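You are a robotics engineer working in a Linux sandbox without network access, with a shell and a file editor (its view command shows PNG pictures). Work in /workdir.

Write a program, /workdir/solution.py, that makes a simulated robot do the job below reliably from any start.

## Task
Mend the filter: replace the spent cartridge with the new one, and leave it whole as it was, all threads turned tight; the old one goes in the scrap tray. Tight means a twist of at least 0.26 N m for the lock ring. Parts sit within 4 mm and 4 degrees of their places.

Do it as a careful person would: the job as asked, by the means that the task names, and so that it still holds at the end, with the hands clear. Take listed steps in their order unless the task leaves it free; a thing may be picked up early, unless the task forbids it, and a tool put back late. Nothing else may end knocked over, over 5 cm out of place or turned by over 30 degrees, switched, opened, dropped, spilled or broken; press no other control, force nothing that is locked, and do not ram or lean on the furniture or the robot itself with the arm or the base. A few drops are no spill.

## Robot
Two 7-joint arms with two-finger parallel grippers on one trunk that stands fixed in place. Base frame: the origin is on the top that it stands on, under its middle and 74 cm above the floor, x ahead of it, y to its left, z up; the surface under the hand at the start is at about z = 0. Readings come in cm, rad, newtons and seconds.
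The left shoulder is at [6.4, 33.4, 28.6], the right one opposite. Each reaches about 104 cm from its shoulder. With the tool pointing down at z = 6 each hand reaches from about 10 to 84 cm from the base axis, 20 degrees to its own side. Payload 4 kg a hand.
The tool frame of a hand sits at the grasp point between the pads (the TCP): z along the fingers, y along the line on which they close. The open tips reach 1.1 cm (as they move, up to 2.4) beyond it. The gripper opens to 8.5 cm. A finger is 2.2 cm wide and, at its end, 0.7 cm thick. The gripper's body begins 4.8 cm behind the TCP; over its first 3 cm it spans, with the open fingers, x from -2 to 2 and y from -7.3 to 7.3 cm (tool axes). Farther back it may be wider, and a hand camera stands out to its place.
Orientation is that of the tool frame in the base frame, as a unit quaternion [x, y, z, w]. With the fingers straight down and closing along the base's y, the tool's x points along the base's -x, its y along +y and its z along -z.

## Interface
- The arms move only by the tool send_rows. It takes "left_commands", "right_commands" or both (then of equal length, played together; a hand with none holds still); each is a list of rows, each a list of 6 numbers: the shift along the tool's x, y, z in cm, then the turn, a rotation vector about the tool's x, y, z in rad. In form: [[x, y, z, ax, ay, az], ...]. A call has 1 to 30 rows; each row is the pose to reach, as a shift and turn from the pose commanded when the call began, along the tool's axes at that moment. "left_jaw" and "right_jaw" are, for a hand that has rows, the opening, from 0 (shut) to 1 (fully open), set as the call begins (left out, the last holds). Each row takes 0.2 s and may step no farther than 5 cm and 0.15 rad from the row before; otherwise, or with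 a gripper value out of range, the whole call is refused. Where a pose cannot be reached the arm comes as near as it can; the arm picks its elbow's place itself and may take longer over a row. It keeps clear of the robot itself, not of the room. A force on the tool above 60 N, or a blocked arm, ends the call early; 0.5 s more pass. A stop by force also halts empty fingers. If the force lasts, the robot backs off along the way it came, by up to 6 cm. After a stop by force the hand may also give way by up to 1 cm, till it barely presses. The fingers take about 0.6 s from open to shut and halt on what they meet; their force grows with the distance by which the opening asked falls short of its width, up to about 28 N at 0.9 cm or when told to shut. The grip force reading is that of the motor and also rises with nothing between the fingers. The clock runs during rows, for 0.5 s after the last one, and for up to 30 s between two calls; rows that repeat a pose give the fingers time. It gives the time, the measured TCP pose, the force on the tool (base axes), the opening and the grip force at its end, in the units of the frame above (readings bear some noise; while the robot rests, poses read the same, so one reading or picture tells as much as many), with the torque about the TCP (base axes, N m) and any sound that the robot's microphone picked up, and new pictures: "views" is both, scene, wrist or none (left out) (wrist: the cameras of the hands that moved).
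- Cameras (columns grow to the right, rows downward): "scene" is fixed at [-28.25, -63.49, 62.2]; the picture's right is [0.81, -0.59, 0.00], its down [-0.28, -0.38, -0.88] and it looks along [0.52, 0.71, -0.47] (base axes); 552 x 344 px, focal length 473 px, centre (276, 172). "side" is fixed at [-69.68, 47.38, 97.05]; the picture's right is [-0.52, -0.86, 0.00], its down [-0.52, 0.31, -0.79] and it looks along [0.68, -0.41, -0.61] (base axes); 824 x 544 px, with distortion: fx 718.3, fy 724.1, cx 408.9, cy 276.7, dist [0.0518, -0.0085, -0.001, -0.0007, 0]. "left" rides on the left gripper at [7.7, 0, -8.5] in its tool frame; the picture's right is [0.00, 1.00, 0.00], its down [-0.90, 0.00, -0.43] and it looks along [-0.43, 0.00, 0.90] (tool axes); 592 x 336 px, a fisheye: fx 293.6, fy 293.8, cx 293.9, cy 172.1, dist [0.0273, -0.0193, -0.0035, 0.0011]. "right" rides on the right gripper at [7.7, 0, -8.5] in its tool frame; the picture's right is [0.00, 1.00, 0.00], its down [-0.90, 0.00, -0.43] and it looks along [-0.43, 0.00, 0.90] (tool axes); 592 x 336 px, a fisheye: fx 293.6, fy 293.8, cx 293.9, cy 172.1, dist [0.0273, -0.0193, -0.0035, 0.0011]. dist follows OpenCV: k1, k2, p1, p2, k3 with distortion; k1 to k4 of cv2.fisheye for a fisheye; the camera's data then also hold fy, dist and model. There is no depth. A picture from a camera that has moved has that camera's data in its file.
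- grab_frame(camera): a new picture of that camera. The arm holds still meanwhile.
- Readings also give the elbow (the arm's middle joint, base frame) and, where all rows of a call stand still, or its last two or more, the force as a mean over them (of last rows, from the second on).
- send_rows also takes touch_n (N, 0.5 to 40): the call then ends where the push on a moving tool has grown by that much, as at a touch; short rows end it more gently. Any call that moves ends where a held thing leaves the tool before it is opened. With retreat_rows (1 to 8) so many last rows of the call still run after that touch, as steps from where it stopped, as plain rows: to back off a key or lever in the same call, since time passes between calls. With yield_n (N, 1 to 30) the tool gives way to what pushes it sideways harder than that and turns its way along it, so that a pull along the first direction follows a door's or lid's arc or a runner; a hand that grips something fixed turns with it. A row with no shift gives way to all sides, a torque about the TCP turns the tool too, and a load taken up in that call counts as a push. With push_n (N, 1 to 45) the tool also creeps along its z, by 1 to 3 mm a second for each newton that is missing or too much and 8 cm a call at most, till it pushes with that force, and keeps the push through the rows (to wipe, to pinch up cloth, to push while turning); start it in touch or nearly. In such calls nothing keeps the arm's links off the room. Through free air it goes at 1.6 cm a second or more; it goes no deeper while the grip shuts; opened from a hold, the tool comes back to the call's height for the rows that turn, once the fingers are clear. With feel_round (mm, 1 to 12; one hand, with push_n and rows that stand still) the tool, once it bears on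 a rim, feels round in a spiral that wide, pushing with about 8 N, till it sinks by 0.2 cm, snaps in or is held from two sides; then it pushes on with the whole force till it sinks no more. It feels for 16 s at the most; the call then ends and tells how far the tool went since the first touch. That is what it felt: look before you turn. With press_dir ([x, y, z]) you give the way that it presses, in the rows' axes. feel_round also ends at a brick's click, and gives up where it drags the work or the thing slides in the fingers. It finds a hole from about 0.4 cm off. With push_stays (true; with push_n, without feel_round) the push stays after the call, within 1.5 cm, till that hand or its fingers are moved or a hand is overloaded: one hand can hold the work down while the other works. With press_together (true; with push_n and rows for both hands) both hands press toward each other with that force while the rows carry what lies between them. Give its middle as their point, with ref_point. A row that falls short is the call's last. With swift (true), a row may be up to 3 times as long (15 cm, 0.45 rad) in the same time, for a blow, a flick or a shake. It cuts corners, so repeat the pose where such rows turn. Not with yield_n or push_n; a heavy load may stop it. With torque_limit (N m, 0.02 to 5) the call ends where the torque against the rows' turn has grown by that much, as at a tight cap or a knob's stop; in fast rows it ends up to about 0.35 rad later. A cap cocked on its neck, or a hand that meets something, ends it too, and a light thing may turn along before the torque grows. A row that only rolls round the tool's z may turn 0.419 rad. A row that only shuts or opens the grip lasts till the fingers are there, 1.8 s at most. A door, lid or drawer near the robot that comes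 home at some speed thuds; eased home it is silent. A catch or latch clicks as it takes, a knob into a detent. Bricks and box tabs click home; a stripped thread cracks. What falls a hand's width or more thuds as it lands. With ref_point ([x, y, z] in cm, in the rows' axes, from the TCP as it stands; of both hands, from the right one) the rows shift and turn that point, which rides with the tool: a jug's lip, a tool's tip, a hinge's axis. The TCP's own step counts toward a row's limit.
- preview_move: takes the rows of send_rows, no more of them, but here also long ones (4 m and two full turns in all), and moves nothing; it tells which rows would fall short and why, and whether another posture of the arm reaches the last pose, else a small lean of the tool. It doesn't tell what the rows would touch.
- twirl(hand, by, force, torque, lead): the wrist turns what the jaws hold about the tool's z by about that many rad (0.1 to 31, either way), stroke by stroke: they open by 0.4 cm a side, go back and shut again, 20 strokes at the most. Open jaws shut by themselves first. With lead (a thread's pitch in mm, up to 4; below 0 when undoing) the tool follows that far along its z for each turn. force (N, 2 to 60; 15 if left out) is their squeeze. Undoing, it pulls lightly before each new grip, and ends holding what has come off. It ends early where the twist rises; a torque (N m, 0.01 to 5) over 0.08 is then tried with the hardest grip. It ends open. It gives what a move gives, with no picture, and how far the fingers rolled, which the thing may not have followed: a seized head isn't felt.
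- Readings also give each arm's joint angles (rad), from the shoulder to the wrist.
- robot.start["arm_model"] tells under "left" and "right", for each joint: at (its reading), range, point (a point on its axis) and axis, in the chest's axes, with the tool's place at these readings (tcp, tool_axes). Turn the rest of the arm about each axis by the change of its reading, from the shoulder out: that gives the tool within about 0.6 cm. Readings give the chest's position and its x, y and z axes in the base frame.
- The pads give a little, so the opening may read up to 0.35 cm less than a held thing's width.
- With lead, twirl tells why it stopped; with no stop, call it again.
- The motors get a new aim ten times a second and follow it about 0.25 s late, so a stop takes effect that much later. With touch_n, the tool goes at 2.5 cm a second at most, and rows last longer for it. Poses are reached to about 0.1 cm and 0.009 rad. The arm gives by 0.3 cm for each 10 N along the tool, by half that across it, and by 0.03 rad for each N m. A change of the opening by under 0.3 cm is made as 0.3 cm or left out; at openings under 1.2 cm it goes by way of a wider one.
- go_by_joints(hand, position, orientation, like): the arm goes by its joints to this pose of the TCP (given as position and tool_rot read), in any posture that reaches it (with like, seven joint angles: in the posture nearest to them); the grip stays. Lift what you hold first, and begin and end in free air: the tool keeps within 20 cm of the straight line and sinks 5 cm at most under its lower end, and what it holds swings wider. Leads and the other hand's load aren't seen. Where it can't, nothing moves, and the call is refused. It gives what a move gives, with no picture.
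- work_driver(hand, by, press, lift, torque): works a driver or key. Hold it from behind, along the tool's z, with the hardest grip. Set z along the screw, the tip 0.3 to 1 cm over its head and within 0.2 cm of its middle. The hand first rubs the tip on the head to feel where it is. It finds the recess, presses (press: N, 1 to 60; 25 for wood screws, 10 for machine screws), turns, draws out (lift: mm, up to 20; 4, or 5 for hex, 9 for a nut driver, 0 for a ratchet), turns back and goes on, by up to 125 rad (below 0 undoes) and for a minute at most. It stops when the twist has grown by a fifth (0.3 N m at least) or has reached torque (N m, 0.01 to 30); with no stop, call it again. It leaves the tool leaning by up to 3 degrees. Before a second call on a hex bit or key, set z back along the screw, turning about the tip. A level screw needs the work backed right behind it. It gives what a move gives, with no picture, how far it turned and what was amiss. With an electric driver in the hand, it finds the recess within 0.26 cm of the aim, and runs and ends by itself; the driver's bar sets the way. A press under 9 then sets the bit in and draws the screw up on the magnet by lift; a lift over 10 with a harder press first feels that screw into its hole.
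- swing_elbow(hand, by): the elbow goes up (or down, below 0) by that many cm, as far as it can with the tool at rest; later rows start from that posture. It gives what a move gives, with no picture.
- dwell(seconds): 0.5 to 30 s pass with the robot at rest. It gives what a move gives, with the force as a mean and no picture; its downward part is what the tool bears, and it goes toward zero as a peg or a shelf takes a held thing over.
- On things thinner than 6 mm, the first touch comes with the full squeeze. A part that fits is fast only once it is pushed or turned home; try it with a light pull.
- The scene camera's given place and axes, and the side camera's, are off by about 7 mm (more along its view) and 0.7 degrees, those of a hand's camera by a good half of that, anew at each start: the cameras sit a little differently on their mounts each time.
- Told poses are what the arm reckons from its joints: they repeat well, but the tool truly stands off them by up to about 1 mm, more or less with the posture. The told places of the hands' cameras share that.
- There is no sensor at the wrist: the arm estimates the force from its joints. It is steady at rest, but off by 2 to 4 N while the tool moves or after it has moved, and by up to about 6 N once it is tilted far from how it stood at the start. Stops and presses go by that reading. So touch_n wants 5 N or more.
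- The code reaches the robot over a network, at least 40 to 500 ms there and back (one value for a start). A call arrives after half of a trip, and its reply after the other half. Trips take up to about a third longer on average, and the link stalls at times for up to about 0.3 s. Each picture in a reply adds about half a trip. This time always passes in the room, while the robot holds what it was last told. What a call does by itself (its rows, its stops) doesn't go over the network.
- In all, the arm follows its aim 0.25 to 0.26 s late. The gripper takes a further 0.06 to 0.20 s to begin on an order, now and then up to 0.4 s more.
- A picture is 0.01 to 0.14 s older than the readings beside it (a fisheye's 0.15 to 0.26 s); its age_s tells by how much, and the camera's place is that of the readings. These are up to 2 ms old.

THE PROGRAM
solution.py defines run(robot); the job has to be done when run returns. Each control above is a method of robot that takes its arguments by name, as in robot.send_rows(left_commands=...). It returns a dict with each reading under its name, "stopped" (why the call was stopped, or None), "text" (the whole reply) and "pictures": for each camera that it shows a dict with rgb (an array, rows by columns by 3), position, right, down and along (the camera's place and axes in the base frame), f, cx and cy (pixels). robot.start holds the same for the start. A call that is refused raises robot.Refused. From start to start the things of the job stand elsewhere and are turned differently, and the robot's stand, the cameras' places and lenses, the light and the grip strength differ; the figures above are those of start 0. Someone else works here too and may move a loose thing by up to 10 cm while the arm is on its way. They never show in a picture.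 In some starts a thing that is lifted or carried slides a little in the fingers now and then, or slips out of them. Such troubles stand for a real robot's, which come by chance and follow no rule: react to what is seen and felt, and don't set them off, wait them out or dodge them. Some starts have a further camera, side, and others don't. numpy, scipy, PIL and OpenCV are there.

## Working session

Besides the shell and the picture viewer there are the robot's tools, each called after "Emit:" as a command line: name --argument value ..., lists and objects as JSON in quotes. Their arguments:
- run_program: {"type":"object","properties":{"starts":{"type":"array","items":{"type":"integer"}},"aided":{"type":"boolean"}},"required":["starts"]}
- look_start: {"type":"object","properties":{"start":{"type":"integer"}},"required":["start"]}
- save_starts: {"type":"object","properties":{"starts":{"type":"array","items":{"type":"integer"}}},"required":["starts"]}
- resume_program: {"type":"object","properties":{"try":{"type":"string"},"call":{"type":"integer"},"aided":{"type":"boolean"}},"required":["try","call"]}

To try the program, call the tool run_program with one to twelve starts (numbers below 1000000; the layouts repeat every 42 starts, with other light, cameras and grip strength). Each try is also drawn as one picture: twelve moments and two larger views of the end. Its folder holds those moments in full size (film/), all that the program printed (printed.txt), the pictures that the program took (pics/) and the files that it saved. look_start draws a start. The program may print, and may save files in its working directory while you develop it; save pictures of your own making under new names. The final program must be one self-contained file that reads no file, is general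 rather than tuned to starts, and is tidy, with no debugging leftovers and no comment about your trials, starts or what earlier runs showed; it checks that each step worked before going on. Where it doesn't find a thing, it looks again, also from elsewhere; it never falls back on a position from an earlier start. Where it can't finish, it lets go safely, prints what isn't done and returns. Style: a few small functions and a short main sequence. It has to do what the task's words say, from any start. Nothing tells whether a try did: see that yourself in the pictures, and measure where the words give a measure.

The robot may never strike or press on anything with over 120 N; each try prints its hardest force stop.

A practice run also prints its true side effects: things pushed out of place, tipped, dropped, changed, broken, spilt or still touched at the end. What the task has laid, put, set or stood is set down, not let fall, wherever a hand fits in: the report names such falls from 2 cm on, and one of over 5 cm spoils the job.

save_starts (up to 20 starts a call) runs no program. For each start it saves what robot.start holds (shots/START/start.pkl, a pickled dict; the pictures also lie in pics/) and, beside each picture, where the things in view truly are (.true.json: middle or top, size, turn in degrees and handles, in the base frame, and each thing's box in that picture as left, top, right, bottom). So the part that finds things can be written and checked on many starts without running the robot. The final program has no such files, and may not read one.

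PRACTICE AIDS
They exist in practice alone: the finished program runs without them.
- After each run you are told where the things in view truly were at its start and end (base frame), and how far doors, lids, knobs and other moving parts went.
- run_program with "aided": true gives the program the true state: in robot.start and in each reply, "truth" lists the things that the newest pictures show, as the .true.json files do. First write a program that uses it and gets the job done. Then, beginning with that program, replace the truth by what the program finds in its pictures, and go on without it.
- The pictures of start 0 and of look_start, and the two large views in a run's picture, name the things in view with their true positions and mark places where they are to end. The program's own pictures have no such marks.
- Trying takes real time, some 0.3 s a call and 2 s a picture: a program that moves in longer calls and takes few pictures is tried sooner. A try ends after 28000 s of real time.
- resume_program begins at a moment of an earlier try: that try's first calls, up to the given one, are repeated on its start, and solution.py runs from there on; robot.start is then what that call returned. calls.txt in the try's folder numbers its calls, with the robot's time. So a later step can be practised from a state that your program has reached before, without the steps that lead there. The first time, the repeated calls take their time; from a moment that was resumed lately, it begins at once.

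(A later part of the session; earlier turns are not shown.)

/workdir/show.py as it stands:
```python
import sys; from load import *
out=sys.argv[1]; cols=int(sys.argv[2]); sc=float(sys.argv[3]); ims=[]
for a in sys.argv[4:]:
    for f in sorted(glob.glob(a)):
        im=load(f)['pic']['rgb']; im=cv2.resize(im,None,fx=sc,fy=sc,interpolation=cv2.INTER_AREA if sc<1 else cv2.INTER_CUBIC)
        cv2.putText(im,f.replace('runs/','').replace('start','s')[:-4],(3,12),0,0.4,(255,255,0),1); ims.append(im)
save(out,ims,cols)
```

Emit:
run_program --starts '[49,56,63,70,77,84,91,98,45,50,51,52]' --aided true

```text
start 49: the program ran to its end; ended at 826 s after 282 calls; force stops 0; side effects: none; picture: runs/037_start49/film.png
truly, at the start (base frame, cm): new cartridge middle [4.4, -23.2, 4.3], turned -86.0 degrees; grit sieve middle [16.5, 3.0, 16.6], turned -90.0 degrees; filter lid middle [16.5, 3.0, 18.9], turned -90.0 degrees; scrap top [16.5, 19.5, 0.4], turned -90.0 degrees; leaflet middle [41.8, -9.8, 13.3], turned -100.0 degrees; water filter middle [15.0, 3.0, 8.6], turned -90.0 degrees; scrap tray middle [16.5, 19.5, 1.3], turned -90.0 degrees; strainer basket middle [25.0, 44.5, 3.7], turned -90.0 degrees
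truly, at the end (base frame, cm): new cartridge middle [16.5, 3.1, 11.0], turned 90.0 degrees; grit sieve middle [16.4, 3.2, 16.6], turned -90.0 degrees; filter lid middle [16.4, 3.1, 18.9], turned -91.0 degrees; spent cartridge middle [16.2, 19.8, 4.7], turned 150.0 degrees; scrap top [16.5, 19.5, 0.4], turned -90.0 degrees; juice bottle middle [31.5, -46.5, 6.4], turned -90.0 degrees; leaflet middle [47.8, 57.0, 13.3], turned -90.0 degrees; juice bottle middle [31.5, -55.0, 6.4], turned -90.0 degrees; juice bottle middle [23.5, -46.5, 6.4], turned -90.0 degrees; juice bottle middle [23.5, -55.0, 6.4], turned -90.0 degrees; pusher middle [28.0, 56.0, 4.5], turned -90.0 degrees; strainer basket middle [25.0, 44.5, 3.7], turned -90.0 degrees; juice bottle middle [15.5, -46.5, 6.4], turned -90.0 degrees; juice bottle middle [15.5, -55.0, 6.4], turned -90.0 degrees
Looking again: the new cartridge has moved
The filter is mended.

start 56: the program ran to its end; ended at 709 s after 266 calls; force stops 0; side effects: none; picture: runs/037_start56/film.png
truly, at the start (base frame, cm): new cartridge middle [21.5, -13.7, 4.3], turned 106.0 degrees; grit sieve middle [16.5, 3.0, 16.6], turned -90.0 degrees; filter lid middle [16.5, 3.0, 18.9], turned -90.0 degrees; scrap top [16.5, 19.5, 0.4], turned -90.0 degrees; leaflet middle [40.7, -4.9, 13.3], turned -79.0 degrees; water filter middle [15.0, 3.0, 8.6], turned -90.0 degrees
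truly, at the end (base frame, cm): new cartridge middle [16.4, 2.9, 11.0], turned 87.0 degrees; grit sieve middle [16.4, 3.0, 16.6], turned -90.0 degrees; filter lid middle [16.3, 3.0, 18.9], turned -90.0 degrees; spent cartridge middle [16.4, 19.5, 4.7], turned -120.0 degrees; scrap top [16.5, 19.5, 0.4], turned -90.0 degrees; juice bottle middle [31.5, -46.5, 6.4], turned -90.0 degrees; leaflet middle [47.9, 57.0, 13.3], turned -90.0 degrees; juice bottle middle [31.5, -55.0, 6.4], turned -90.0 degrees; juice bottle middle [23.5, -46.5, 6.4], turned -90.0 degrees; juice bottle middle [23.5, -55.0, 6.4], turned -90.0 degrees; pusher middle [28.0, 56.0, 4.5], turned -90.0 degrees; strainer basket middle [25.0, 44.5, 3.7], turned -90.0 degrees; juice bottle middle [15.5, -46.5, 6.4], turned -90.0 degrees; juice bottle middle [15.5, -55.0, 6.4], turned -90.0 degrees
The filter is mended.

start 63: the program ran to its end; ended at 900 s after 292 calls; force stops 0; side effects: none; picture: runs/037_start63/film.png
truly, at the start (base frame, cm): new cartridge middle [8.1, -9.7, 4.3], turned 45.0 degrees; grit sieve middle [16.5, 3.0, 16.6], turned -90.0 degrees; filter lid middle [16.5, 3.0, 18.9], turned -90.0 degrees; scrap top [16.5, 19.5, 0.4], turned -90.0 degrees; leaflet middle [46.2, -11.4, 13.3], turned -94.0 degrees; water filter middle [15.0, 3.0, 8.6], turned -90.0 degrees
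truly, at the end (base frame, cm): new cartridge middle [16.5, 2.9, 11.0], turned 88.0 degrees; grit sieve middle [16.6, 3.0, 16.6], turned -91.0 degrees; filter lid middle [16.6, 3.0, 18.9], turned -90.0 degrees; lock ring middle [16.5, 3.0, 13.3], turned -103.0 degrees; spent cartridge middle [16.5, 19.4, 4.7], turned 150.0 degrees; scrap top [16.5, 19.5, 0.4], turned -90.0 degrees; juice bottle middle [31.5, -46.5, 6.4], turned -90.0 degrees; leaflet middle [47.9, 57.0, 13.3], turned -90.0 degrees; juice bottle middle [31.5, -55.0, 6.4], turned -90.0 degrees; juice bottle middle [23.5, -46.5, 6.4], turned -90.0 degrees; juice bottle middle [23.5, -55.0, 6.4], turned -90.0 degrees; pusher middle [28.0, 56.0, 4.5], turned -90.0 degrees; strainer basket middle [25.0, 44.5, 3.7], turned -90.0 degrees; juice bottle middle [15.5, -46.5, 6.4], turned -90.0 degrees; juice bottle middle [15.5, -55.0, 6.4], turned -90.0 degrees
Looking again: the sieve is not where it was
The filter is mended.

start 70: the program ran to its end; ended at 831 s after 288 calls; force stops 0; side effects: none; picture: runs/037_start70/film.png
truly, at the start (base frame, cm): new cartridge middle [1.0, -23.2, 4.3], turned 32.0 degrees; grit sieve middle [16.5, 3.0, 16.6], turned -90.0 degrees; filter lid middle [16.5, 3.0, 18.9], turned -90.0 degrees; spent cartridge middle [16.5, 3.0, 11.0], turned -90.0 degrees; scrap top [16.5, 19.5, 0.4], turned -90.0 degrees; leaflet middle [45.2, 4.2, 13.3], turned -92.0 degrees; water filter middle [15.0, 3.0, 8.6], turned -90.0 degrees; scrap tray middle [16.5, 19.5, 1.3], turned -90.0 degrees; strainer basket middle [25.0, 44.5, 3.7], turned -90.0 degrees
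truly, at the end (base frame, cm): new cartridge middle [16.6, 3.0, 11.0], turned 87.0 degrees; grit sieve middle [16.6, 3.1, 16.6], turned -89.0 degrees; filter lid middle [16.6, 3.0, 18.9], turned -90.0 degrees; spent cartridge middle [16.5, 19.5, 4.7], turned -120.0 degrees; scrap top [16.5, 19.5, 0.4], turned -90.0 degrees; juice bottle middle [31.5, -46.5, 6.4], turned -90.0 degrees; leaflet middle [47.8, 57.0, 13.3], turned -90.0 degrees; juice bottle middle [31.5, -55.0, 6.4], turned -90.0 degrees; juice bottle middle [23.5, -46.5, 6.4], turned -90.0 degrees; juice bottle middle [23.5, -55.0, 6.4], turned -90.0 degrees; pusher middle [28.0, 56.0, 4.5], turned -90.0 degrees; strainer basket middle [25.0, 44.5, 3.7], turned -90.0 degrees; juice bottle middle [15.5, -46.5, 6.4], turned -90.0 degrees; juice bottle middle [15.5, -55.0, 6.4], turned -90.0 degrees
Looking again: the sieve is not where it was
The filter is mended.

start 77: the program ran to its end; ended at 731 s after 269 calls; force stops 0; side effects: none; picture: runs/037_start77/film.png
truly, at the start (base frame, cm): new cartridge middle [0.6, -16.2, 4.3], turned -44.0 degrees; grit sieve middle [16.5, 3.0, 16.6], turned -90.0 degrees; filter lid middle [16.5, 3.0, 18.9], turned -90.0 degrees; scrap top [16.5, 19.5, 0.4], turned -90.0 degrees; leaflet middle [43.3, -0.2, 13.3], turned -88.0 degrees; water filter middle [15.0, 3.0, 8.6], turned -90.0 degrees
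truly, at the end (base frame, cm): new cartridge middle [16.5, 2.9, 11.0], turned 88.0 degrees; grit sieve middle [16.4, 3.1, 16.6], turned -150.0 degrees; filter lid middle [16.4, 3.0, 18.9], turned -91.0 degrees; spent cartridge middle [16.3, 19.7, 4.7], turned 149.0 degrees; scrap top [16.5, 19.5, 0.4], turned -90.0 degrees; juice bottle middle [31.5, -46.5, 6.4], turned -90.0 degrees; leaflet middle [47.8, 57.0, 13.3], turned -90.0 degrees; juice bottle middle [31.5, -55.0, 6.4], turned -90.0 degrees; juice bottle middle [23.5, -46.5, 6.4], turned -90.0 degrees; juice bottle middle [23.5, -55.0, 6.4], turned -90.0 degrees; pusher middle [28.0, 56.0, 4.5], turned -90.0 degrees; strainer basket middle [25.0, 44.5, 3.7], turned -90.0 degrees; juice bottle middle [15.5, -46.5, 6.4], turned -90.0 degrees; juice bottle middle [15.5, -55.0, 6.4], turned -90.0 degrees
The filter is mended.

start 84: the program ran to its end; ended at 775 s after 293 calls; force stops 0; side effects: none; picture: runs/037_start84/film.png
truly, at the start (base frame, cm): new cartridge middle [6.6, -9.7, 4.3], turned 129.0 degrees; grit sieve middle [16.5, 3.0, 16.6], turned -90.0 degrees; filter lid middle [16.5, 3.0, 18.9], turned -90.0 degrees; scrap top [16.5, 19.5, 0.4], turned -90.0 degrees; leaflet middle [41.3, -8.5, 13.3], turned -78.0 degrees; water filter middle [15.0, 3.0, 8.6], turned -90.0 degrees; scrap tray middle [16.5, 19.5, 1.3], turned -90.0 degrees
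truly, at the end (base frame, cm): new cartridge middle [16.6, 3.0, 11.0], turned 91.0 degrees; grit sieve middle [16.5, 3.2, 16.6], turned -89.0 degrees; filter lid middle [16.6, 3.1, 18.9], turned -90.0 degrees; spent cartridge middle [16.4, 19.4, 4.7], turned -119.0 degrees; scrap top [16.5, 19.5, 0.4], turned -90.0 degrees; juice bottle middle [31.5, -46.5, 6.4], turned -90.0 degrees; leaflet middle [47.8, 57.0, 13.3], turned -90.0 degrees; juice bottle middle [31.5, -55.0, 6.4], turned -90.0 degrees; juice bottle middle [23.5, -46.5, 6.4], turned -90.0 degrees; juice bottle middle [23.5, -55.0, 6.4], turned -90.0 degrees; pusher middle [28.0, 56.0, 4.5], turned -90.0 degrees; strainer basket middle [25.0, 44.5, 3.7], turned -90.0 degrees; juice bottle middle [15.5, -46.5, 6.4], turned -90.0 degrees; juice bottle middle [15.5, -55.0, 6.4], turned -90.0 degrees
Looking again: the new cartridge is not in the fingers
The filter is mended.

start 91: the program ran to its end; ended at 706 s after 267 calls; force stops 0; side effects: none; picture: runs/037_start91/film.png
truly, at the start (base frame, cm): new cartridge middle [4.4, -23.2, 4.3], turned -86.0 degrees; grit sieve middle [16.5, 3.0, 16.6], turned -90.0 degrees; filter lid middle [16.5, 3.0, 18.9], turned -90.0 degrees; scrap top [16.5, 19.5, 0.4], turned -90.0 degrees; leaflet middle [41.8, -9.8, 13.3], turned -100.0 degrees; water filter middle [15.0, 3.0, 8.6], turned -90.0 degrees; scrap tray middle [16.5, 19.5, 1.3], turned -90.0 degrees; strainer basket middle [25.0, 44.5, 3.7], turned -90.0 degrees
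truly, at the end (base frame, cm): new cartridge middle [16.5, 3.0, 11.0], turned 91.0 degrees; grit sieve middle [16.6, 3.1, 16.6], turned -89.0 degrees; filter lid middle [16.5, 2.9, 18.9], turned -90.0 degrees; spent cartridge middle [16.3, 19.7, 4.7], turned -119.0 degrees; scrap top [16.5, 19.5, 0.4], turned -90.0 degrees; juice bottle middle [31.5, -46.5, 6.4], turned -90.0 degrees; leaflet middle [47.9, 57.0, 13.3], turned -90.0 degrees; juice bottle middle [31.5, -55.0, 6.4], turned -90.0 degrees; juice bottle middle [23.5, -46.5, 6.4], turned -90.0 degrees; juice bottle middle [23.5, -55.0, 6.4], turned -90.0 degrees; pusher middle [28.0, 56.0, 4.5], turned -90.0 degrees; strainer basket middle [25.0, 44.5, 3.7], turned -90.0 degrees; juice bottle middle [15.5, -46.5, 6.4], turned -90.0 degrees; juice bottle middle [15.5, -55.0, 6.4], turned -90.0 degrees
The filter is mended.

start 98: the program ran to its end; ended at 768 s after 308 calls; force stops 0; side effects: none; picture: runs/037_start98/film.png
truly, at the start (base frame, cm): new cartridge middle [21.5, -13.7, 4.3], turned 106.0 degrees; grit sieve middle [16.5, 3.0, 16.6], turned -90.0 degrees; filter lid middle [16.5, 3.0, 18.9], turned -90.0 degrees; scrap top [16.5, 19.5, 0.4], turned -90.0 degrees; leaflet middle [40.7, -4.9, 13.3], turned -79.0 degrees; strainer basket middle [25.0, 44.5, 3.7], turned -90.0 degrees; water filter middle [15.0, 3.0, 8.6], turned -90.0 degrees; leaflet middle [47.9, 57.0, 13.3], turned -90.0 degrees; scrap tray middle [16.5, 19.5, 1.3], turned -90.0 degrees
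truly, at the end (base frame, cm): new cartridge middle [16.5, 3.0, 11.0], turned 87.0 degrees; grit sieve middle [16.4, 3.0, 16.6], turned -91.0 degrees; filter lid middle [16.3, 2.9, 18.9], turned -90.0 degrees; spent cartridge middle [16.2, 19.5, 4.7], turned 148.0 degrees; scrap top [16.5, 19.5, 0.4], turned -90.0 degrees; juice bottle middle [31.5, -46.5, 6.4], turned -90.0 degrees; leaflet middle [47.9, 57.0, 13.3], turned -90.0 degrees; juice bottle middle [31.5, -55.0, 6.4], turned -90.0 degrees; juice bottle middle [23.5, -46.5, 6.4], turned -90.0 degrees; juice bottle middle [23.5, -55.0, 6.4], turned -90.0 degrees; pusher middle [28.0, 56.0, 4.5], turned -90.0 degrees; strainer basket middle [25.0, 44.5, 3.7], turned -90.0 degrees; juice bottle middle [15.5, -46.5, 6.4], turned -90.0 degrees; juice bottle middle [15.5, -55.0, 6.4], turned -90.0 degrees
Looking again: stopped in row 9 (left hand): the held thing left the tool; the commanded pose is now the measured one
Looking again: the sieve is not in the fingers
The filter is mended.

start 45: the program ran to its end; ended at 697 s after 284 calls; force stops 0; side effects: none; picture: runs/037_start45/film.png
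truly, at the start (base frame, cm): new cartridge middle [17.2, -18.8, 4.3], turned -69.0 degrees; grit sieve middle [21.5, 3.0, 16.6], turned -90.0 degrees; filter lid middle [21.5, 3.0, 18.9], turned -90.0 degrees; scrap top [21.5, 19.5, 0.4], turned -90.0 degrees; leaflet middle [47.1, -11.8, 13.3], turned -73.0 degrees; water filter middle [20.0, 3.0, 8.6], turned -90.0 degrees; scrap tray middle [21.5, 19.5, 1.3], turned -90.0 degrees; strainer basket middle [30.0, 44.5, 3.7], turned -90.0 degrees
truly, at the end (base frame, cm): new cartridge middle [27.1, -19.5, 3.3], turned -79.0 degrees; grit sieve middle [32.5, -27.3, 1.0], turned -100.0 degrees; filter lid middle [39.1, 19.1, 2.0], turned -90.0 degrees; lock ring middle [7.0, 14.2, 0.9], turned -90.0 degrees; spent cartridge middle [21.3, 19.3, 4.7], turned -90.0 degrees; scrap top [21.5, 19.5, 0.4], turned -90.0 degrees; juice bottle middle [36.5, -46.5, 6.4], turned -90.0 degrees; juice bottle middle [28.5, -46.5, 6.4], turned -90.0 degrees; juice bottle middle [36.5, -55.0, 6.4], turned -90.0 degrees; juice bottle middle [28.5, -55.0, 6.4], turned -90.0 degrees; juice bottle middle [20.5, -46.5, 6.4], turned -90.0 degrees; pusher middle [33.0, 56.0, 4.5], turned -90.0 degrees; strainer basket middle [30.0, 44.5, 3.7], turned -90.0 degrees; leaflet middle [52.9, 57.0, 13.3], turned -90.0 degrees; juice bottle middle [20.5, -55.0, 6.4], turned -90.0 degrees
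Looking again: stopped in row 4 (left hand): the held thing left the tool; the commanded pose is now the measured one
Looking again: the new cartridge has moved
Looking again: the new cartridge has moved
Looking again: the new cartridge is not in the fingers
Looking again: the new cartridge has moved
Looking again: the new cartridge has moved
Looking again: the new cartridge has moved
Looking again: the new cartridge has moved
Stopped: the new cartridge could not be put in the filter. Not done: put the new cartridge in; put the lock ring on; turn the lock ring tight; put the sieve back; put the lid back

start 50: the program ran to its end; ended at 810 s after 289 calls; force stops 0; side effects: none; picture: runs/037_start50/film.png
truly, at the start (base frame, cm): new cartridge middle [15.2, -10.9, 4.3], turned 44.0 degrees; grit sieve middle [16.5, 3.0, 16.6], turned -90.0 degrees; filter lid middle [16.5, 3.0, 18.9], turned -90.0 degrees; scrap top [16.5, 19.5, 0.4], turned -90.0 degrees; leaflet middle [45.6, -6.1, 13.3], turned -84.0 degrees; leaflet middle [47.9, 57.0, 13.3], turned -90.0 degrees; water filter middle [15.0, 3.0, 8.6], turned -90.0 degrees; strainer basket middle [25.0, 44.5, 3.7], turned -90.0 degrees; pusher middle [28.0, 56.0, 4.5], turned -90.0 degrees
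truly, at the end (base frame, cm): new cartridge middle [16.5, 3.1, 11.0], turned -91.0 degrees; grit sieve middle [16.6, 2.9, 16.6], turned -90.0 degrees; filter lid middle [16.6, 3.0, 18.9], turned -90.0 degrees; spent cartridge middle [16.6, 19.7, 4.7], turned 150.0 degrees; scrap top [16.5, 19.5, 0.4], turned -90.0 degrees; juice bottle middle [31.5, -46.5, 6.4], turned -90.0 degrees; leaflet middle [47.9, 57.0, 13.3], turned -90.0 degrees; juice bottle middle [31.5, -55.0, 6.4], turned -90.0 degrees; juice bottle middle [23.5, -46.5, 6.4], turned -90.0 degrees; juice bottle middle [23.5, -55.0, 6.4], turned -90.0 degrees; pusher middle [28.0, 56.0, 4.5], turned -90.0 degrees; strainer basket middle [25.0, 44.5, 3.7], turned -90.0 degrees; juice bottle middle [15.5, -46.5, 6.4], turned -90.0 degrees; juice bottle middle [15.5, -55.0, 6.4], turned -90.0 degrees
Looking again: the new cartridge is not where it was
The filter is mended.

start 51: the program ran to its end; ended at 866 s after 295 calls; force stops 0; side effects: none; picture: runs/037_start51/film.png
truly, at the start (base frame, cm): new cartridge middle [13.2, -20.3, 4.3], turned -90.0 degrees; grit sieve middle [16.5, 3.0, 16.6], turned -90.0 degrees; filter lid middle [16.5, 3.0, 18.9], turned -90.0 degrees; scrap top [16.5, 19.5, 0.4], turned -90.0 degrees; leaflet middle [38.8, 0.6, 13.3], turned -97.0 degrees; water filter middle [15.0, 3.0, 8.6], turned -90.0 degrees; scrap tray middle [16.5, 19.5, 1.3], turned -90.0 degrees; juice bottle middle [31.5, -46.5, 6.4], turned -90.0 degrees
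truly, at the end (base frame, cm): new cartridge middle [16.4, 3.1, 11.0], turned 88.0 degrees; grit sieve middle [16.5, 3.0, 16.6], turned -89.0 degrees; filter lid middle [16.6, 3.0, 18.9], turned -90.0 degrees; spent cartridge middle [16.3, 19.5, 4.7], turned 149.0 degrees; scrap top [16.5, 19.5, 0.4], turned -90.0 degrees; juice bottle middle [31.5, -46.5, 6.4], turned -90.0 degrees; leaflet middle [47.9, 57.0, 13.3], turned -90.0 degrees; juice bottle middle [31.5, -55.0, 6.4], turned -90.0 degrees; juice bottle middle [23.5, -46.5, 6.4], turned -90.0 degrees; juice bottle middle [23.5, -55.0, 6.4], turned -90.0 degrees; pusher middle [28.0, 56.0, 4.5], turned -90.0 degrees; strainer basket middle [25.0, 44.5, 3.7], turned -90.0 degrees; juice bottle middle [15.5, -46.5, 6.4], turned -90.0 degrees; juice bottle middle [15.5, -55.0, 6.4], turned -90.0 degrees
Looking again: the new cartridge is not where it was
The filter is mended.

start 52: the program ran to its end; ended at 793 s after 288 calls; force stops 0; side effects: none; picture: runs/037_start52/film.png
truly, at the start (base frame, cm): new cartridge middle [22.4, -17.8, 4.3], turned 60.0 degrees; grit sieve middle [21.5, 3.0, 16.6], turned -90.0 degrees; filter lid middle [21.5, 3.0, 18.9], turned -90.0 degrees; scrap top [21.5, 19.5, 0.4], turned -90.0 degrees; leaflet middle [48.9, -12.7, 13.3], turned -80.0 degrees; water filter middle [20.0, 3.0, 8.6], turned -90.0 degrees; scrap tray middle [21.5, 19.5, 1.3], turned -90.0 degrees
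truly, at the end (base frame, cm): new cartridge middle [21.4, 3.0, 11.0], turned 89.0 degrees; grit sieve middle [21.6, 2.9, 16.6], turned -89.0 degrees; filter lid middle [21.5, 3.1, 18.9], turned -90.0 degrees; spent cartridge middle [21.5, 19.6, 4.7], turned -89.0 degrees; scrap top [21.5, 19.5, 0.4], turned -90.0 degrees; juice bottle middle [36.5, -46.5, 6.4], turned -90.0 degrees; juice bottle middle [28.5, -46.5, 6.4], turned -90.0 degrees; juice bottle middle [36.5, -55.0, 6.4], turned -90.0 degrees; juice bottle middle [28.5, -55.0, 6.4], turned -90.0 degrees; juice bottle middle [20.5, -46.5, 6.4], turned -90.0 degrees; pusher middle [33.0, 56.0, 4.5], turned -90.0 degrees; strainer basket middle [30.0, 44.5, 3.7], turned -90.0 degrees; leaflet middle [52.9, 57.0, 13.3], turned -90.0 degrees; juice bottle middle [20.5, -55.0, 6.4], turned -90.0 degrees
The filter is mended.
```

```bash
cd /workdir && awk '/WAY new/{f=1} f' runs/037_start45/log.txt | cut -c1-170 | head -70; python sm.py 037 | cut -c1-260
```

```text
 363.6 WAY new cartridge in the filter left yaw 110.0 89.0 pitch 0 w 1.0 goal [21.46  2.92  6.7 ] room 2.4 previews 1
 363.6   v040 fil [21.5   3.04  0.  ] tilt 0 turn 0 err [-0.    0.04  0.  ] tilt 0 yaw -90.0 
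 366.5   v041 new [ 17.31 -18.8    0.  ] tilt 0 turn 112 err [ 0.11 -0.    0.  ] tilt 0 yaw -69.0 
 373.1   v042 new [ 17.3  -18.79   0.  ] tilt 0 turn 110 err [0.1  0.01 0.  ] tilt 0 yaw -69.0 
 375.9   v043 new [ 17.28 -18.76   0.  ] tilt 0 turn 110 err [0.08 0.04 0.  ] tilt 0 yaw -69.0 
 386.1   stop send_rows left [19.21 -8.5  29.88] w 0.0 stopped in row 4 (left hand): the held thing left the tool; the commanded pose is now the  
 393.9   v044 new [21.69  1.6   8.2 ] tilt 0 turn 8 err [-5.61 21.    9.2 ] tilt 67 yaw -78.0 BAD
 397.6 WAY new cartridge in the filter left yaw 8.0 89.0 pitch 0 w 1.0 goal [21.5   3.04  6.7 ] room inf previews 1
 397.6   v045 fil [21.58  3.05  0.  ] tilt 0 turn 0 err [0.08 0.05 0.  ] tilt 0 yaw -90.0 
 401.0   v046 new [20.96  2.93  7.03] tilt 4 turn 8 err [-6.34 22.33  8.03] tilt 67 yaw -78.0 BAD
 414.1   v047 new-lying [ 27.56 -19.87   0.  ] tilt 0 turn 288 err [ 0.26 -0.47 -1.1 ] tilt 67 yaw -78.0 BAD
 431.0 WAY new cartridge in the filter right yaw -72.0 -61.0 pitch 0 w 4.15 goal [21.58  3.05 25.  ] room -3.0 previews 1
 431.0   v048 fil [21.41  2.84  0.  ] tilt 0 turn 0 err [-0.09 -0.16  0.  ] tilt 0 yaw -90.0 
 434.2   v049 new-lying [ 27.16 -19.27   0.  ] tilt 0 turn 296 err [-0.14  0.13 -1.1 ] tilt 67 yaw -78.0 BAD
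 443.6   v050 new-lying [ 27.16 -19.87   0.  ] tilt 0 turn 296 err [-0.14 -0.47 -1.1 ] tilt 67 yaw -78.0 BAD
 468.8   v051 new [20.5   8.24 31.7 ] tilt 0 turn 107 err [ 0.2  -0.96  0.3 ] tilt 22 yaw 108.0 BAD
 470.4   v052 new [20.61  8.24 31.7 ] tilt 0 turn 107 err [ 0.31 -0.96  0.3 ] tilt 22 yaw 108.0 BAD
 473.7   v053 new [20.63  8.19 31.7 ] tilt 0 turn 108 err [ 0.33 -1.01  0.3 ] tilt 21 yaw 108.0 BAD
 476.6   v054 new [20.01 10.17 31.65] tilt 17 turn 108 err [-0.29  0.97  0.25] tilt 21 yaw 108.0 BAD
 498.0   hang new fit [ 0.25 -0.09 -0.33] [0.3 1.7] share 0.18 used [0. 0. 0.] true [-0.03  0.19  1.04] 69
 511.8   stop send_rows right [ 27.24 -19.88   2.49] w 4.2 stopped in row 10 (right hand): the force on the tool changed by as much as was asked; the 
 520.2   v056 new-lying [ 27.04 -19.28   0.  ] tilt 0 turn 288 err [-0.16  0.22 -1.1 ] tilt 67 yaw -78.0 BAD
 533.2 WAY new cartridge in the filter right yaw -72.0 -61.0 pitch 0 w 4.15 goal [21.41  2.84 25.  ] room -2.6 previews 4
 533.2   v057 fil [21.41  2.85  0.  ] tilt 0 turn 0 err [-0.09 -0.15  0.  ] tilt 0 yaw -90.0 
 536.2   v058 new-lying [ 27.04 -19.28   0.  ] tilt 0 turn 288 err [-0.16  0.22 -1.1 ] tilt 67 yaw -78.0 BAD
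 545.6   v059 new-lying [ 27.24 -20.08   0.  ] tilt 0 turn 288 err [ 0.04 -0.58 -1.1 ] tilt 67 yaw -78.0 BAD
 564.4   v060 new-lying [ 26.44 -19.08   0.  ] tilt 0 turn 280 err [-0.66  0.42 -1.1 ] tilt 67 yaw -79.0 BAD
 578.9 WAY new cartridge in the filter right yaw -80.0 -91.0 pitch 0.4,-0.4 w 4.15 goal [21.41  2.85 25.  ] room -0.7 previews 6
 578.9   v061 fil [21.44  2.82  0.  ] tilt 0 turn 0 err [-0.06 -0.18  0.  ] tilt 0 yaw -90.0 
 581.6   v062 new-lying [ 27.84 -20.48   0.  ] tilt 0 turn 296 err [ 0.74 -0.98 -1.1 ] tilt 67 yaw -79.0 BAD
 590.0   v063 new-lying [ 26.64 -18.68   0.  ] tilt 0 turn 288 err [-0.46  0.82 -1.1 ] tilt 67 yaw -79.0 BAD
 608.9 WAY new cartridge in the filter right yaw -72.0 -61.0 pitch 0 w 4.15 goal [21.44  2.82 25.  ] room -2.0 previews 4
 608.9   v064 fil [21.42  2.85  0.  ] tilt 0 turn 0 err [-0.08 -0.15  0.  ] tilt 0 yaw -90.0 
 611.8   v065 new-lying [ 26.84 -19.28   0.  ] tilt 0 turn 288 err [-0.26  0.22 -1.1 ] tilt 67 yaw -79.0 BAD
 621.3   v066 new-lying [ 27.24 -20.08   0.  ] tilt 0 turn 288 err [ 0.14 -0.58 -1.1 ] tilt 67 yaw -79.0 BAD
 627.5   v067 new-lying [ 26.84 -19.28   0.  ] tilt 0 turn 288 err [-0.26  0.22 -1.1 ] tilt 67 yaw -79.0 BAD
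 640.4 WAY new cartridge in the filter right yaw -72.0 -61.0 pitch 0.2,-0.4 w 4.15 goal [21.42  2.85 25.  ] room -1.2 previews 5
 640.4   v068 fil [21.43  2.81  0.  ] tilt 0 turn 0 err [-0.07 -0.19  0.  ] tilt 0 yaw -90.0 
 642.9   v069 new-lying [ 27.44 -20.28   0.  ] tilt 0 turn 288 err [ 0.34 -0.78 -1.1 ] tilt 67 yaw -79.0 BAD
 652.2   v070 new-lying [ 27.84 -21.28   0.  ] tilt 0 turn 288 err [ 0.74 -1.78 -1.1 ] tilt 67 yaw -79.0 BAD
 659.7   v071 new-lying [ 26.64 -18.88   0.  ] tilt 0 turn 280 err [-0.46  0.62 -1.1 ] tilt 67 yaw -79.0 BAD
 673.7 WAY new cartridge in the filter right yaw -80.0 -91.0 pitch 0.2,-0.4 w 4.15 goal [21.43  2.81 25.  ] room -1.0 previews 6
 673.7   v072 fil [21.4   2.84  0.  ] tilt 0 turn 0 err [-0.1  -0.16  0.  ] tilt 0 yaw -90.0 
 676.2   v073 new-lying [ 27.24 -20.28   0.  ] tilt 0 turn 288 err [ 0.14 -0.78 -1.1 ] tilt 67 yaw -79.0 BAD
 685.3   v074 new-lying [ 26.64 -18.68   0.  ] tilt 0 turn 288 err [-0.46  0.82 -1.1 ] tilt 67 yaw -79.0 BAD
== 037_start45  685.3
    386.1 stop send_rows left [19.21 -8.5 29.88] w 0.0 stopped in row 4 (left hand): the held thing left the tool; the commanded pose is now the 
    393.9 v044 new [21.69 1.6 8.2 ] tilt 0 turn 8 err [-5.61 21. 9.2 ] tilt 67 yaw -78.0 BAD
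    401.0 v046 new [20.96 2.93 7.03] tilt 4 turn 8 err [-6.34 22.33 8.03] tilt 67 yaw -78.0 BAD
    414.1 v047 new-lying [ 27.56 -19.87 0. ] tilt 0 turn 288 err [ 0.26 -0.47 -1.1 ] tilt 67 yaw -78.0 BAD
    434.2 v049 new-lying [ 27.16 -19.27 0. ] tilt 0 turn 296 err [-0.14 0.13 -1.1 ] tilt 67 yaw -78.0 BAD
    443.6 v050 new-lying [ 27.16 -19.87 0. ] tilt 0 turn 296 err [-0.14 -0.47 -1.1 ] tilt 67 yaw -78.0 BAD
    468.8 v051 new [20.5 8.24 31.7 ] tilt 0 turn 107 err [ 0.2 -0.96 0.3 ] tilt 22 yaw 108.0 BAD
    470.4 v052 new [20.61 8.24 31.7 ] tilt 0 turn 107 err [ 0.31 -0.96 0.3 ] tilt 22 yaw 108.0 BAD
    473.7 v053 new [20.63 8.19 31.7 ] tilt 0 turn 108 err [ 0.33 -1.01 0.3 ] tilt 21 yaw 108.0 BAD
    476.6 v054 new [20.01 10.17 31.65] tilt 17 turn 108 err [-0.29 0.97 0.25] tilt 21 yaw 108.0 BAD
    520.2 v056 new-lying [ 27.04 -19.28 0. ] tilt 0 turn 288 err [-0.16 0.22 -1.1 ] tilt 67 yaw -78.0 BAD
    536.2 v058 new-lying [ 27.04 -19.28 0. ] tilt 0 turn 288 err [-0.16 0.22 -1.1 ] tilt 67 yaw -78.0 BAD
    545.6 v059 new-lying [ 27.24 -20.08 0. ] tilt 0 turn 288 err [ 0.04 -0.58 -1.1 ] tilt 67 yaw -78.0 BAD
    564.4 v060 new-lying [ 26.44 -19.08 0. ] tilt 0 turn 280 err [-0.66 0.42 -1.1 ] tilt 67 yaw -79.0 BAD
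    581.6 v062 new-lying [ 27.84 -20.48 0. ] tilt 0 turn 296 err [ 0.74 -0.98 -1.1 ] tilt 67 yaw -79.0 BAD
    590.0 v063 new-lying [ 26.64 -18.68 0. ] tilt 0 turn 288 err [-0.46 0.82 -1.1 ] tilt 67 yaw -79.0 BAD
    611.8 v065 new-lying [ 26.84 -19.28 0. ] tilt 0 turn 288 err [-0.26 0.22 -1.1 ] tilt 67 yaw -79.0 BAD
    621.3 v066 new-lying [ 27.24 -20.08 0. ] tilt 0 turn 288 err [ 0.14 -0.58 -1.1 ] tilt 67 yaw -79.0 BAD
    627.5 v067 new-lying [ 26.84 -19.28 0. ] tilt 0 turn 288 err [-0.26 0.22 -1.1 ] tilt 67 yaw -79.0 BAD
    642.9 v069 new-lying [ 27.44 -20.28 0. ] tilt 0 turn 288 err [ 0.34 -0.78 -1.1 ] tilt 67 yaw -79.0 BAD
    652.2 v070 new-lying [ 27.84 -21.28 0. ] tilt 0 turn 288 err [ 0.74 -1.78 -1.1 ] tilt 67 yaw -79.0 BAD
    659.7 v071 new-lying [ 26.64 -18.88 0. ] tilt 0 turn 280 err [-0.46 0.62 -1.1 ] tilt 67 yaw -79.0 BAD
    676.2 v073 new-lying [ 27.24 -20.28 0. ] tilt 0 turn 288 err [ 0.14 -0.78 -1.1 ] tilt 67 yaw -79.0 BAD
    685.3 v074 new-lying [ 26.64 -18.68 0. ] tilt 0 turn 288 err [-0.46 0.82 -1.1 ] tilt 67 yaw -79.0 BAD
   lid:r-15@39,19 r4.4 | sie:l-15@30,-24 r4.1 | loc:r-135@7,14 r2.9 | spe:r-91 r4.8 | new:l110 r2.4 | new:l8 rinf | new:r-72 r-3.0 | new:r-72 r-2.6 n4 | new:r-80p0.4,-0.4 r-0.7 n6 | new:r-72 r-2.0 n4 | new:r-72p0.2,-0.4 r-1.2 n5 | new:r-80p0.2,-0.4 r-1.0 n6
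   ring/body [(0, -90)]
== 037_start49  817.7
    486.4 hang new fit [-0.03 -0.02 -0.03] [2.5 0.4] share 0.79 used [-0.02 0.37 0.28] true [ 0. -0.08 -0.01] 1
    693.0 TWISTS 0.55 [0.12 0.12 0.12 0.06 0.09 0.17 0.63 0.66 0.49 0.33 0.76 1.09]
   lid:l-15@17,-15 r3.7 | sie:l45@34,23 r5.4 | loc:r15@-1,16 r2.5 | spe:r-90 r2.3 | new:l-61p0,-0.4 r-1.2 | new:l-69p0,-0.4 r-1.5 | loc:r45 r2.6 | sie:r-15 r5.2 | lid:l-15 r4.2
   ring/body [(0, -90), (-2, -90), (-13, -90)]
== 037_start50  802.0
    683.0 TWISTS 0.53 [0.17 0.16 0.17 0.14 0.37 0.59 0.76 0.47 0.55 0.4 0.9 0.93]
   lid:l-15@26,-18 r5.4 | sie:l45@34,25 r4.9 | loc:r15@-1,17 r2.8 | spe:r-90 r2.0 | new:l43 r2.5 | new:l224 r1.0 | loc:r45 r2.7 | sie:l45 r4.8 | lid:l-15 r5.4
   ring/body [(0, -90), (-3, -90), (-13, -90)]
== 037_start51  851.0
    504.0 hang new fit [-0.07 -0.1 -0.07] [1.7 0.7] share 0.86 used [-0.02 0.41 0.28] true [-0.09 -0.27 -0.03] 1
    704.2 TWISTS 0.71 [ 0.04 0.03 0.03 -0.02 0.32 0.48 0.4 0.26 0.27 0.67 0.87 1.16]
   lid:r-45@-1,16 r1.7 | sie:l45@-2,-16 r2.1 | loc:l75@24,-26 r2.7 | spe:r-91 r2.4 | new:l0p0,0.2 r0.1 | new:l237p0,-0.4 r-1.9 | loc:l75 r2.8 | sie:l195 r2.5 | lid:r-195 r2.2
   ring/body [(0, -90), (2, -90), (-10, -91)]
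== 037_start52  784.2
    656.1 TWISTS 0.52 [ 0.3 0.31 0.31 0.24 0.49 0.84 0.57 0.56 0.3 0.11 0.68 0.92 0.8 0.01 0.14 0.25 0.81 0.48 0.49 0.53 0.42 0.22 0.49 1. 0.7 -0.12 -0.07 -0.24 0.75 0.87]
   lid:r-15@39,17 r4.0 | sie:l15@10,-14 r3.7 | loc:r-135@7,14 r2.9 | spe:r-89 r4.5 | new:l62 r4.4 | loc:r-135 r3.0 | sie:l15 r3.6 | lid:r-15 r4.0
   ring/body [(0, -90), (-3, -90), (-15, -90)]
== 037_start56  701.9
    590.0 TWISTS 0.67 [0.02 0.02 0.01 0.03 0.38 0.59 0.9 0.87]
   lid:l-15@25,-26 r2.8 | sie:l-15@9,-14 r2.5 | loc:r-45@31,24 r3.0 | spe:r-90 r1.7 | new:l105 r4.2 | loc:r-45 r3.0 | sie:l15 r3.0 | lid:l75 r2.9
   ring/body [(0, -90), (-7, -92), (-16, -92)]
== 037_start63  882.0
    691.7 TWISTS 0.53 [0.05 0.05 0.06 0.03 0.06 0.53 0.53 0.41 0.28 0.17 0.79 0.74 0.65]
   lid:r-15@25,-13 r3.9 | sie:r-15@34,20 r4.7 | loc:r15@0,16 r2.3 | spe:r-90 r1.9 | new:l136p0,-0.2 r1.2 | loc:r45 r2.2 | sie:r-15 r4.8 | sie:r-75 r3.0 | lid:r-15 r3.9
   ring/body [(0, -90), (-3, -90), (-13, -90)]
== 037_start70  823.0
    650.3 TWISTS 0.70 [0.21 0.21 0.2 0.17 0.41 0.53 0.77 1.03 1.29]
   lid:l15@11,-14 r4.2 | sie:l-15@27,-22 r4.0 | loc:r-45@-1,16 r2.2 | spe:r-90 r1.9 | new:l-55p0,-0.2 r-2.3 n3 | loc:r-45 r2.3 | sie:l-15 r4.0 | sie:l225 r2.8 | lid:l15 r4.3
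   ring/body [(0, -90), (-45, -90), (-55, -90)]
== 037_start77  723.6
    610.0 TWISTS 0.54 [0.03 0.06 0.05 0. 0.4 0.36 0.61 0.99]
   lid:l-15@17,-15 r3.7 | sie:r-45@-1,16 r1.7 | loc:l-15@28,-26 r3.3 | spe:r-91 r1.8 | new:l-42 r2.5 | loc:l-15 r3.4 | sie:r45 r2.6 | lid:l-15 r4.0
   ring/body [(0, -90), (-8, -90), (-17, -90)]
== 037_start84  766.9
    408.0 stop send_rows left [ 11.08 -15.46 30.08] w 0.0 stopped in row 8 (left hand): the held thing left the tool; the commanded pose is now the 
    651.4 TWISTS 0.60 [ 0.23 0.23 0.24 0.15 0.39 0.52 0.36 0.41 0.11 0.05 0.48 1.09 0.87 0.15 -0.02 0.12 0.88]
   lid:l-15@19,-15 r4.3 | sie:r-15@34,22 r4.1 | loc:r15@-1,16 r2.5 | spe:r-89 r1.2 | new:l128p0,-0.4 r2.2 | new:l16 r3.1 | loc:r45 r2.6 | sie:r-15 r4.2 | lid:l-15 r4.7
   ring/body [(0, -90), (-3, -90), (-13, -90)]
== 037_start91  698.6
    389.9 hang new fit [-0. -0.14 0.05] [2.7 0.2] share 0.83 used [-0.02 0.42 0.28] true [ 0.06 -0.38 0. ] 0
    585.5 TWISTS 0.54 [0. 0. 0.01 0.01 0.44 0.48 0.63 0.62]
   lid:l-15@16,-15 r3.6 | sie:r-15@34,23 r4.9 | loc:r-165@-2,17 r2.4 | spe:r-89 r1.6 | new:l-57p0,-0.4 r-1.4 | loc:r-165 r2.3 | sie:r-15 r5.0 | lid:l-15 r4.0
   ring/body [(0, -90), (-3, -90), (-10, -90)]
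== 037_start98  760.4
    122.7 stop send_rows left [16.52 2.91 21.66] w 0.0 stopped in row 9 (left hand): the held thing left the tool; the commanded pose is now the 
    345.7 hang spe fit [-0.13 0.14 -0.71] [-0.2 0. ] share 0.54 used [ 0.13 -0.17 0.71] true [-0.2 0.07 -0.7 ] 1
    599.3 TWISTS 0.54 [ 0.2 0.2 0.2 0.2 0.51 0.45 0.77 0.58 0.54 0.46 0.08 0.36 0.71 0. -0.03 -0.29 0.73 0.79 0.72]
    652.5 stop send_rows left [ 24.93 -26.02 30. ] w 0.0 stopped in row 10 (left hand): the held thing left the tool; the commanded pose is now the 
    750.0 hang lid fit [ 0.02 -0.08 -0.64] [-0. 0.3] share 0.90 used [-0.04 0.08 0.64] true [-0.07 0.03 -0.68] 0
   lid:l45@34,26 r4.2 | sie:l-15@25,-26 r2.7 | sie:l-15@25,-26 r2.7 | loc:l15@11,-14 r3.6 | spe:r-92 r1.6 | new:l104 r4.0 | loc:l-15 r3.1 | sie:l75 r2.8 | sie:l-15 r2.8 | lid:l45 r4.2
   ring/body [(0, -90), (-7, -90), (-18, -90)]
```

```bash
cd /workdir && python show.py m.png 2 1 'runs/037_start45/v04[469]*.pkl' 'runs/037_start45/v05[013]*.pkl'; for s in 84 98; do grep -A8 "left the tool" runs/037_start$s/log.txt | cut -c1-150; done
```

```text
 408.0   stop send_rows left [ 11.08 -15.46  30.08] w 0.0 stopped in row 8 (left hand): the held thing left the tool; the commanded pose is now the  
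 420.8   v043 new [  9.12 -14.7    0.  ] tilt 0 turn 106 err [ 0.02 -0.    0.  ] tilt 0 yaw 108.0 
 428.4 WAY new cartridge in the filter left yaw 16.0 1.0 pitch 0 w 3.0 goal [16.54  2.97  6.7 ] room 3.1 previews 1
 428.4   v044 fil [16.58  2.98  0.  ] tilt 0 turn 0 err [ 0.08 -0.02  0.  ] tilt 0 yaw -90.0 
 431.4   v045 new [  9.2  -14.73   0.  ] tilt 0 turn 107 err [ 0.1  -0.03  0.  ] tilt 0 yaw 108.0 
 438.3   v046 new [  9.16 -14.75   0.  ] tilt 0 turn 108 err [ 0.06 -0.05  0.  ] tilt 0 yaw 108.0 
 441.4   v047 new [  9.15 -14.74   0.  ] tilt 0 turn 108 err [ 0.05 -0.04  0.  ] tilt 0 yaw 108.0 
 453.3   hang new fit [ 0.1  -0.01  0.06] [ 0.7 -1.1] share 0.70 used [0. 0. 0.] true [0.03 0.05 0.01] 0
 463.4   stop send_rows left [16.59  2.99 16.39] w 2.84 stopped in row 3 (left hand): the force on the tool changed by as much as was asked; the c 
 122.7   stop send_rows left [16.52  2.91 21.66] w 0.0 stopped in row 9 (left hand): the held thing left the tool; the commanded pose is now the  
 137.2   v022 sie [16.54  2.84 15.6 ] tilt 0 turn 28 err [ 0.04 -0.06 -0.  ] tilt 0 yaw -91.0 
 145.5 WAY sieve aside left yaw -15 -15 pitch 0 w 1.76 goal [ 25. -26.   0.] room 2.7 previews 1
 147.0   v023 sie [16.52  2.84 15.6 ] tilt 0 turn 28 err [ 0.02 -0.06 -0.  ] tilt 0 yaw -91.0 
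 150.4   v024 sie [16.51  2.82 15.6 ] tilt 0 turn 29 err [ 0.01 -0.08 -0.  ] tilt 0 yaw -91.0 
 153.2   v025 sie [16.52  2.83 15.6 ] tilt 0 turn 29 err [ 0.02 -0.07 -0.  ] tilt 0 yaw -91.0 
 164.7   hang sie fit [-0.08 -0.05  0.05] [0.3 0. ] share 0.59 used [0. 0. 0.] true [-0.13  0.04  0.05] 0
 178.2   stop send_rows left [ 24.98 -26.06   3.06] w 1.76 stopped in row 10 (left hand): the force on the tool changed by as much as was asked; the  
 182.9   v027 sie [ 24.86 -26.06   0.  ] tilt 0 turn 28 err [ 0.06 -0.06  0.  ] tilt 0 yaw -92.0 
--
 652.5   stop send_rows left [ 24.93 -26.02  30.  ] w 0.0 stopped in row 10 (left hand): the held thing left the tool; the commanded pose is now the 
 665.5   v064 sie [ 25.13 -26.1    0.  ] tilt 0 turn 22 err [ 0.03 -0.2   0.  ] tilt 0 yaw -97.0 
 677.1 WAY sieve in the filter left yaw -15 -8.0 pitch 0 w 1.76 goal [16.5   2.92 15.6 ] room 2.8 previews 1
 677.1   v065 fil [16.49  2.95  0.  ] tilt 0 turn 0 err [-0.01 -0.05  0.  ] tilt 0 yaw -90.0 
 680.7   v066 sie [ 25.14 -26.02   0.  ] tilt 0 turn 23 err [ 0.04 -0.12  0.  ] tilt 0 yaw -97.0 
 690.0   v067 sie [ 25.15 -26.04   0.  ] tilt 0 turn 22 err [ 0.05 -0.14  0.  ] tilt 0 yaw -97.0 
 692.9   v068 sie [ 25.17 -26.05   0.  ] tilt 0 turn 22 err [ 0.07 -0.15  0.  ] tilt 0 yaw -97.0 
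 705.4   hang sie fit [-0.03 -0.1   0.09] [ 0.1 -0.6] share 0.66 used [0. 0. 0.] true [-0.1   0.02  0.  ] 1
 712.6   stop send_rows left [16.44  2.99 18.66] w 1.76 stopped in row 10 (left hand): the force on the tool changed by as much as was asked; the  
```

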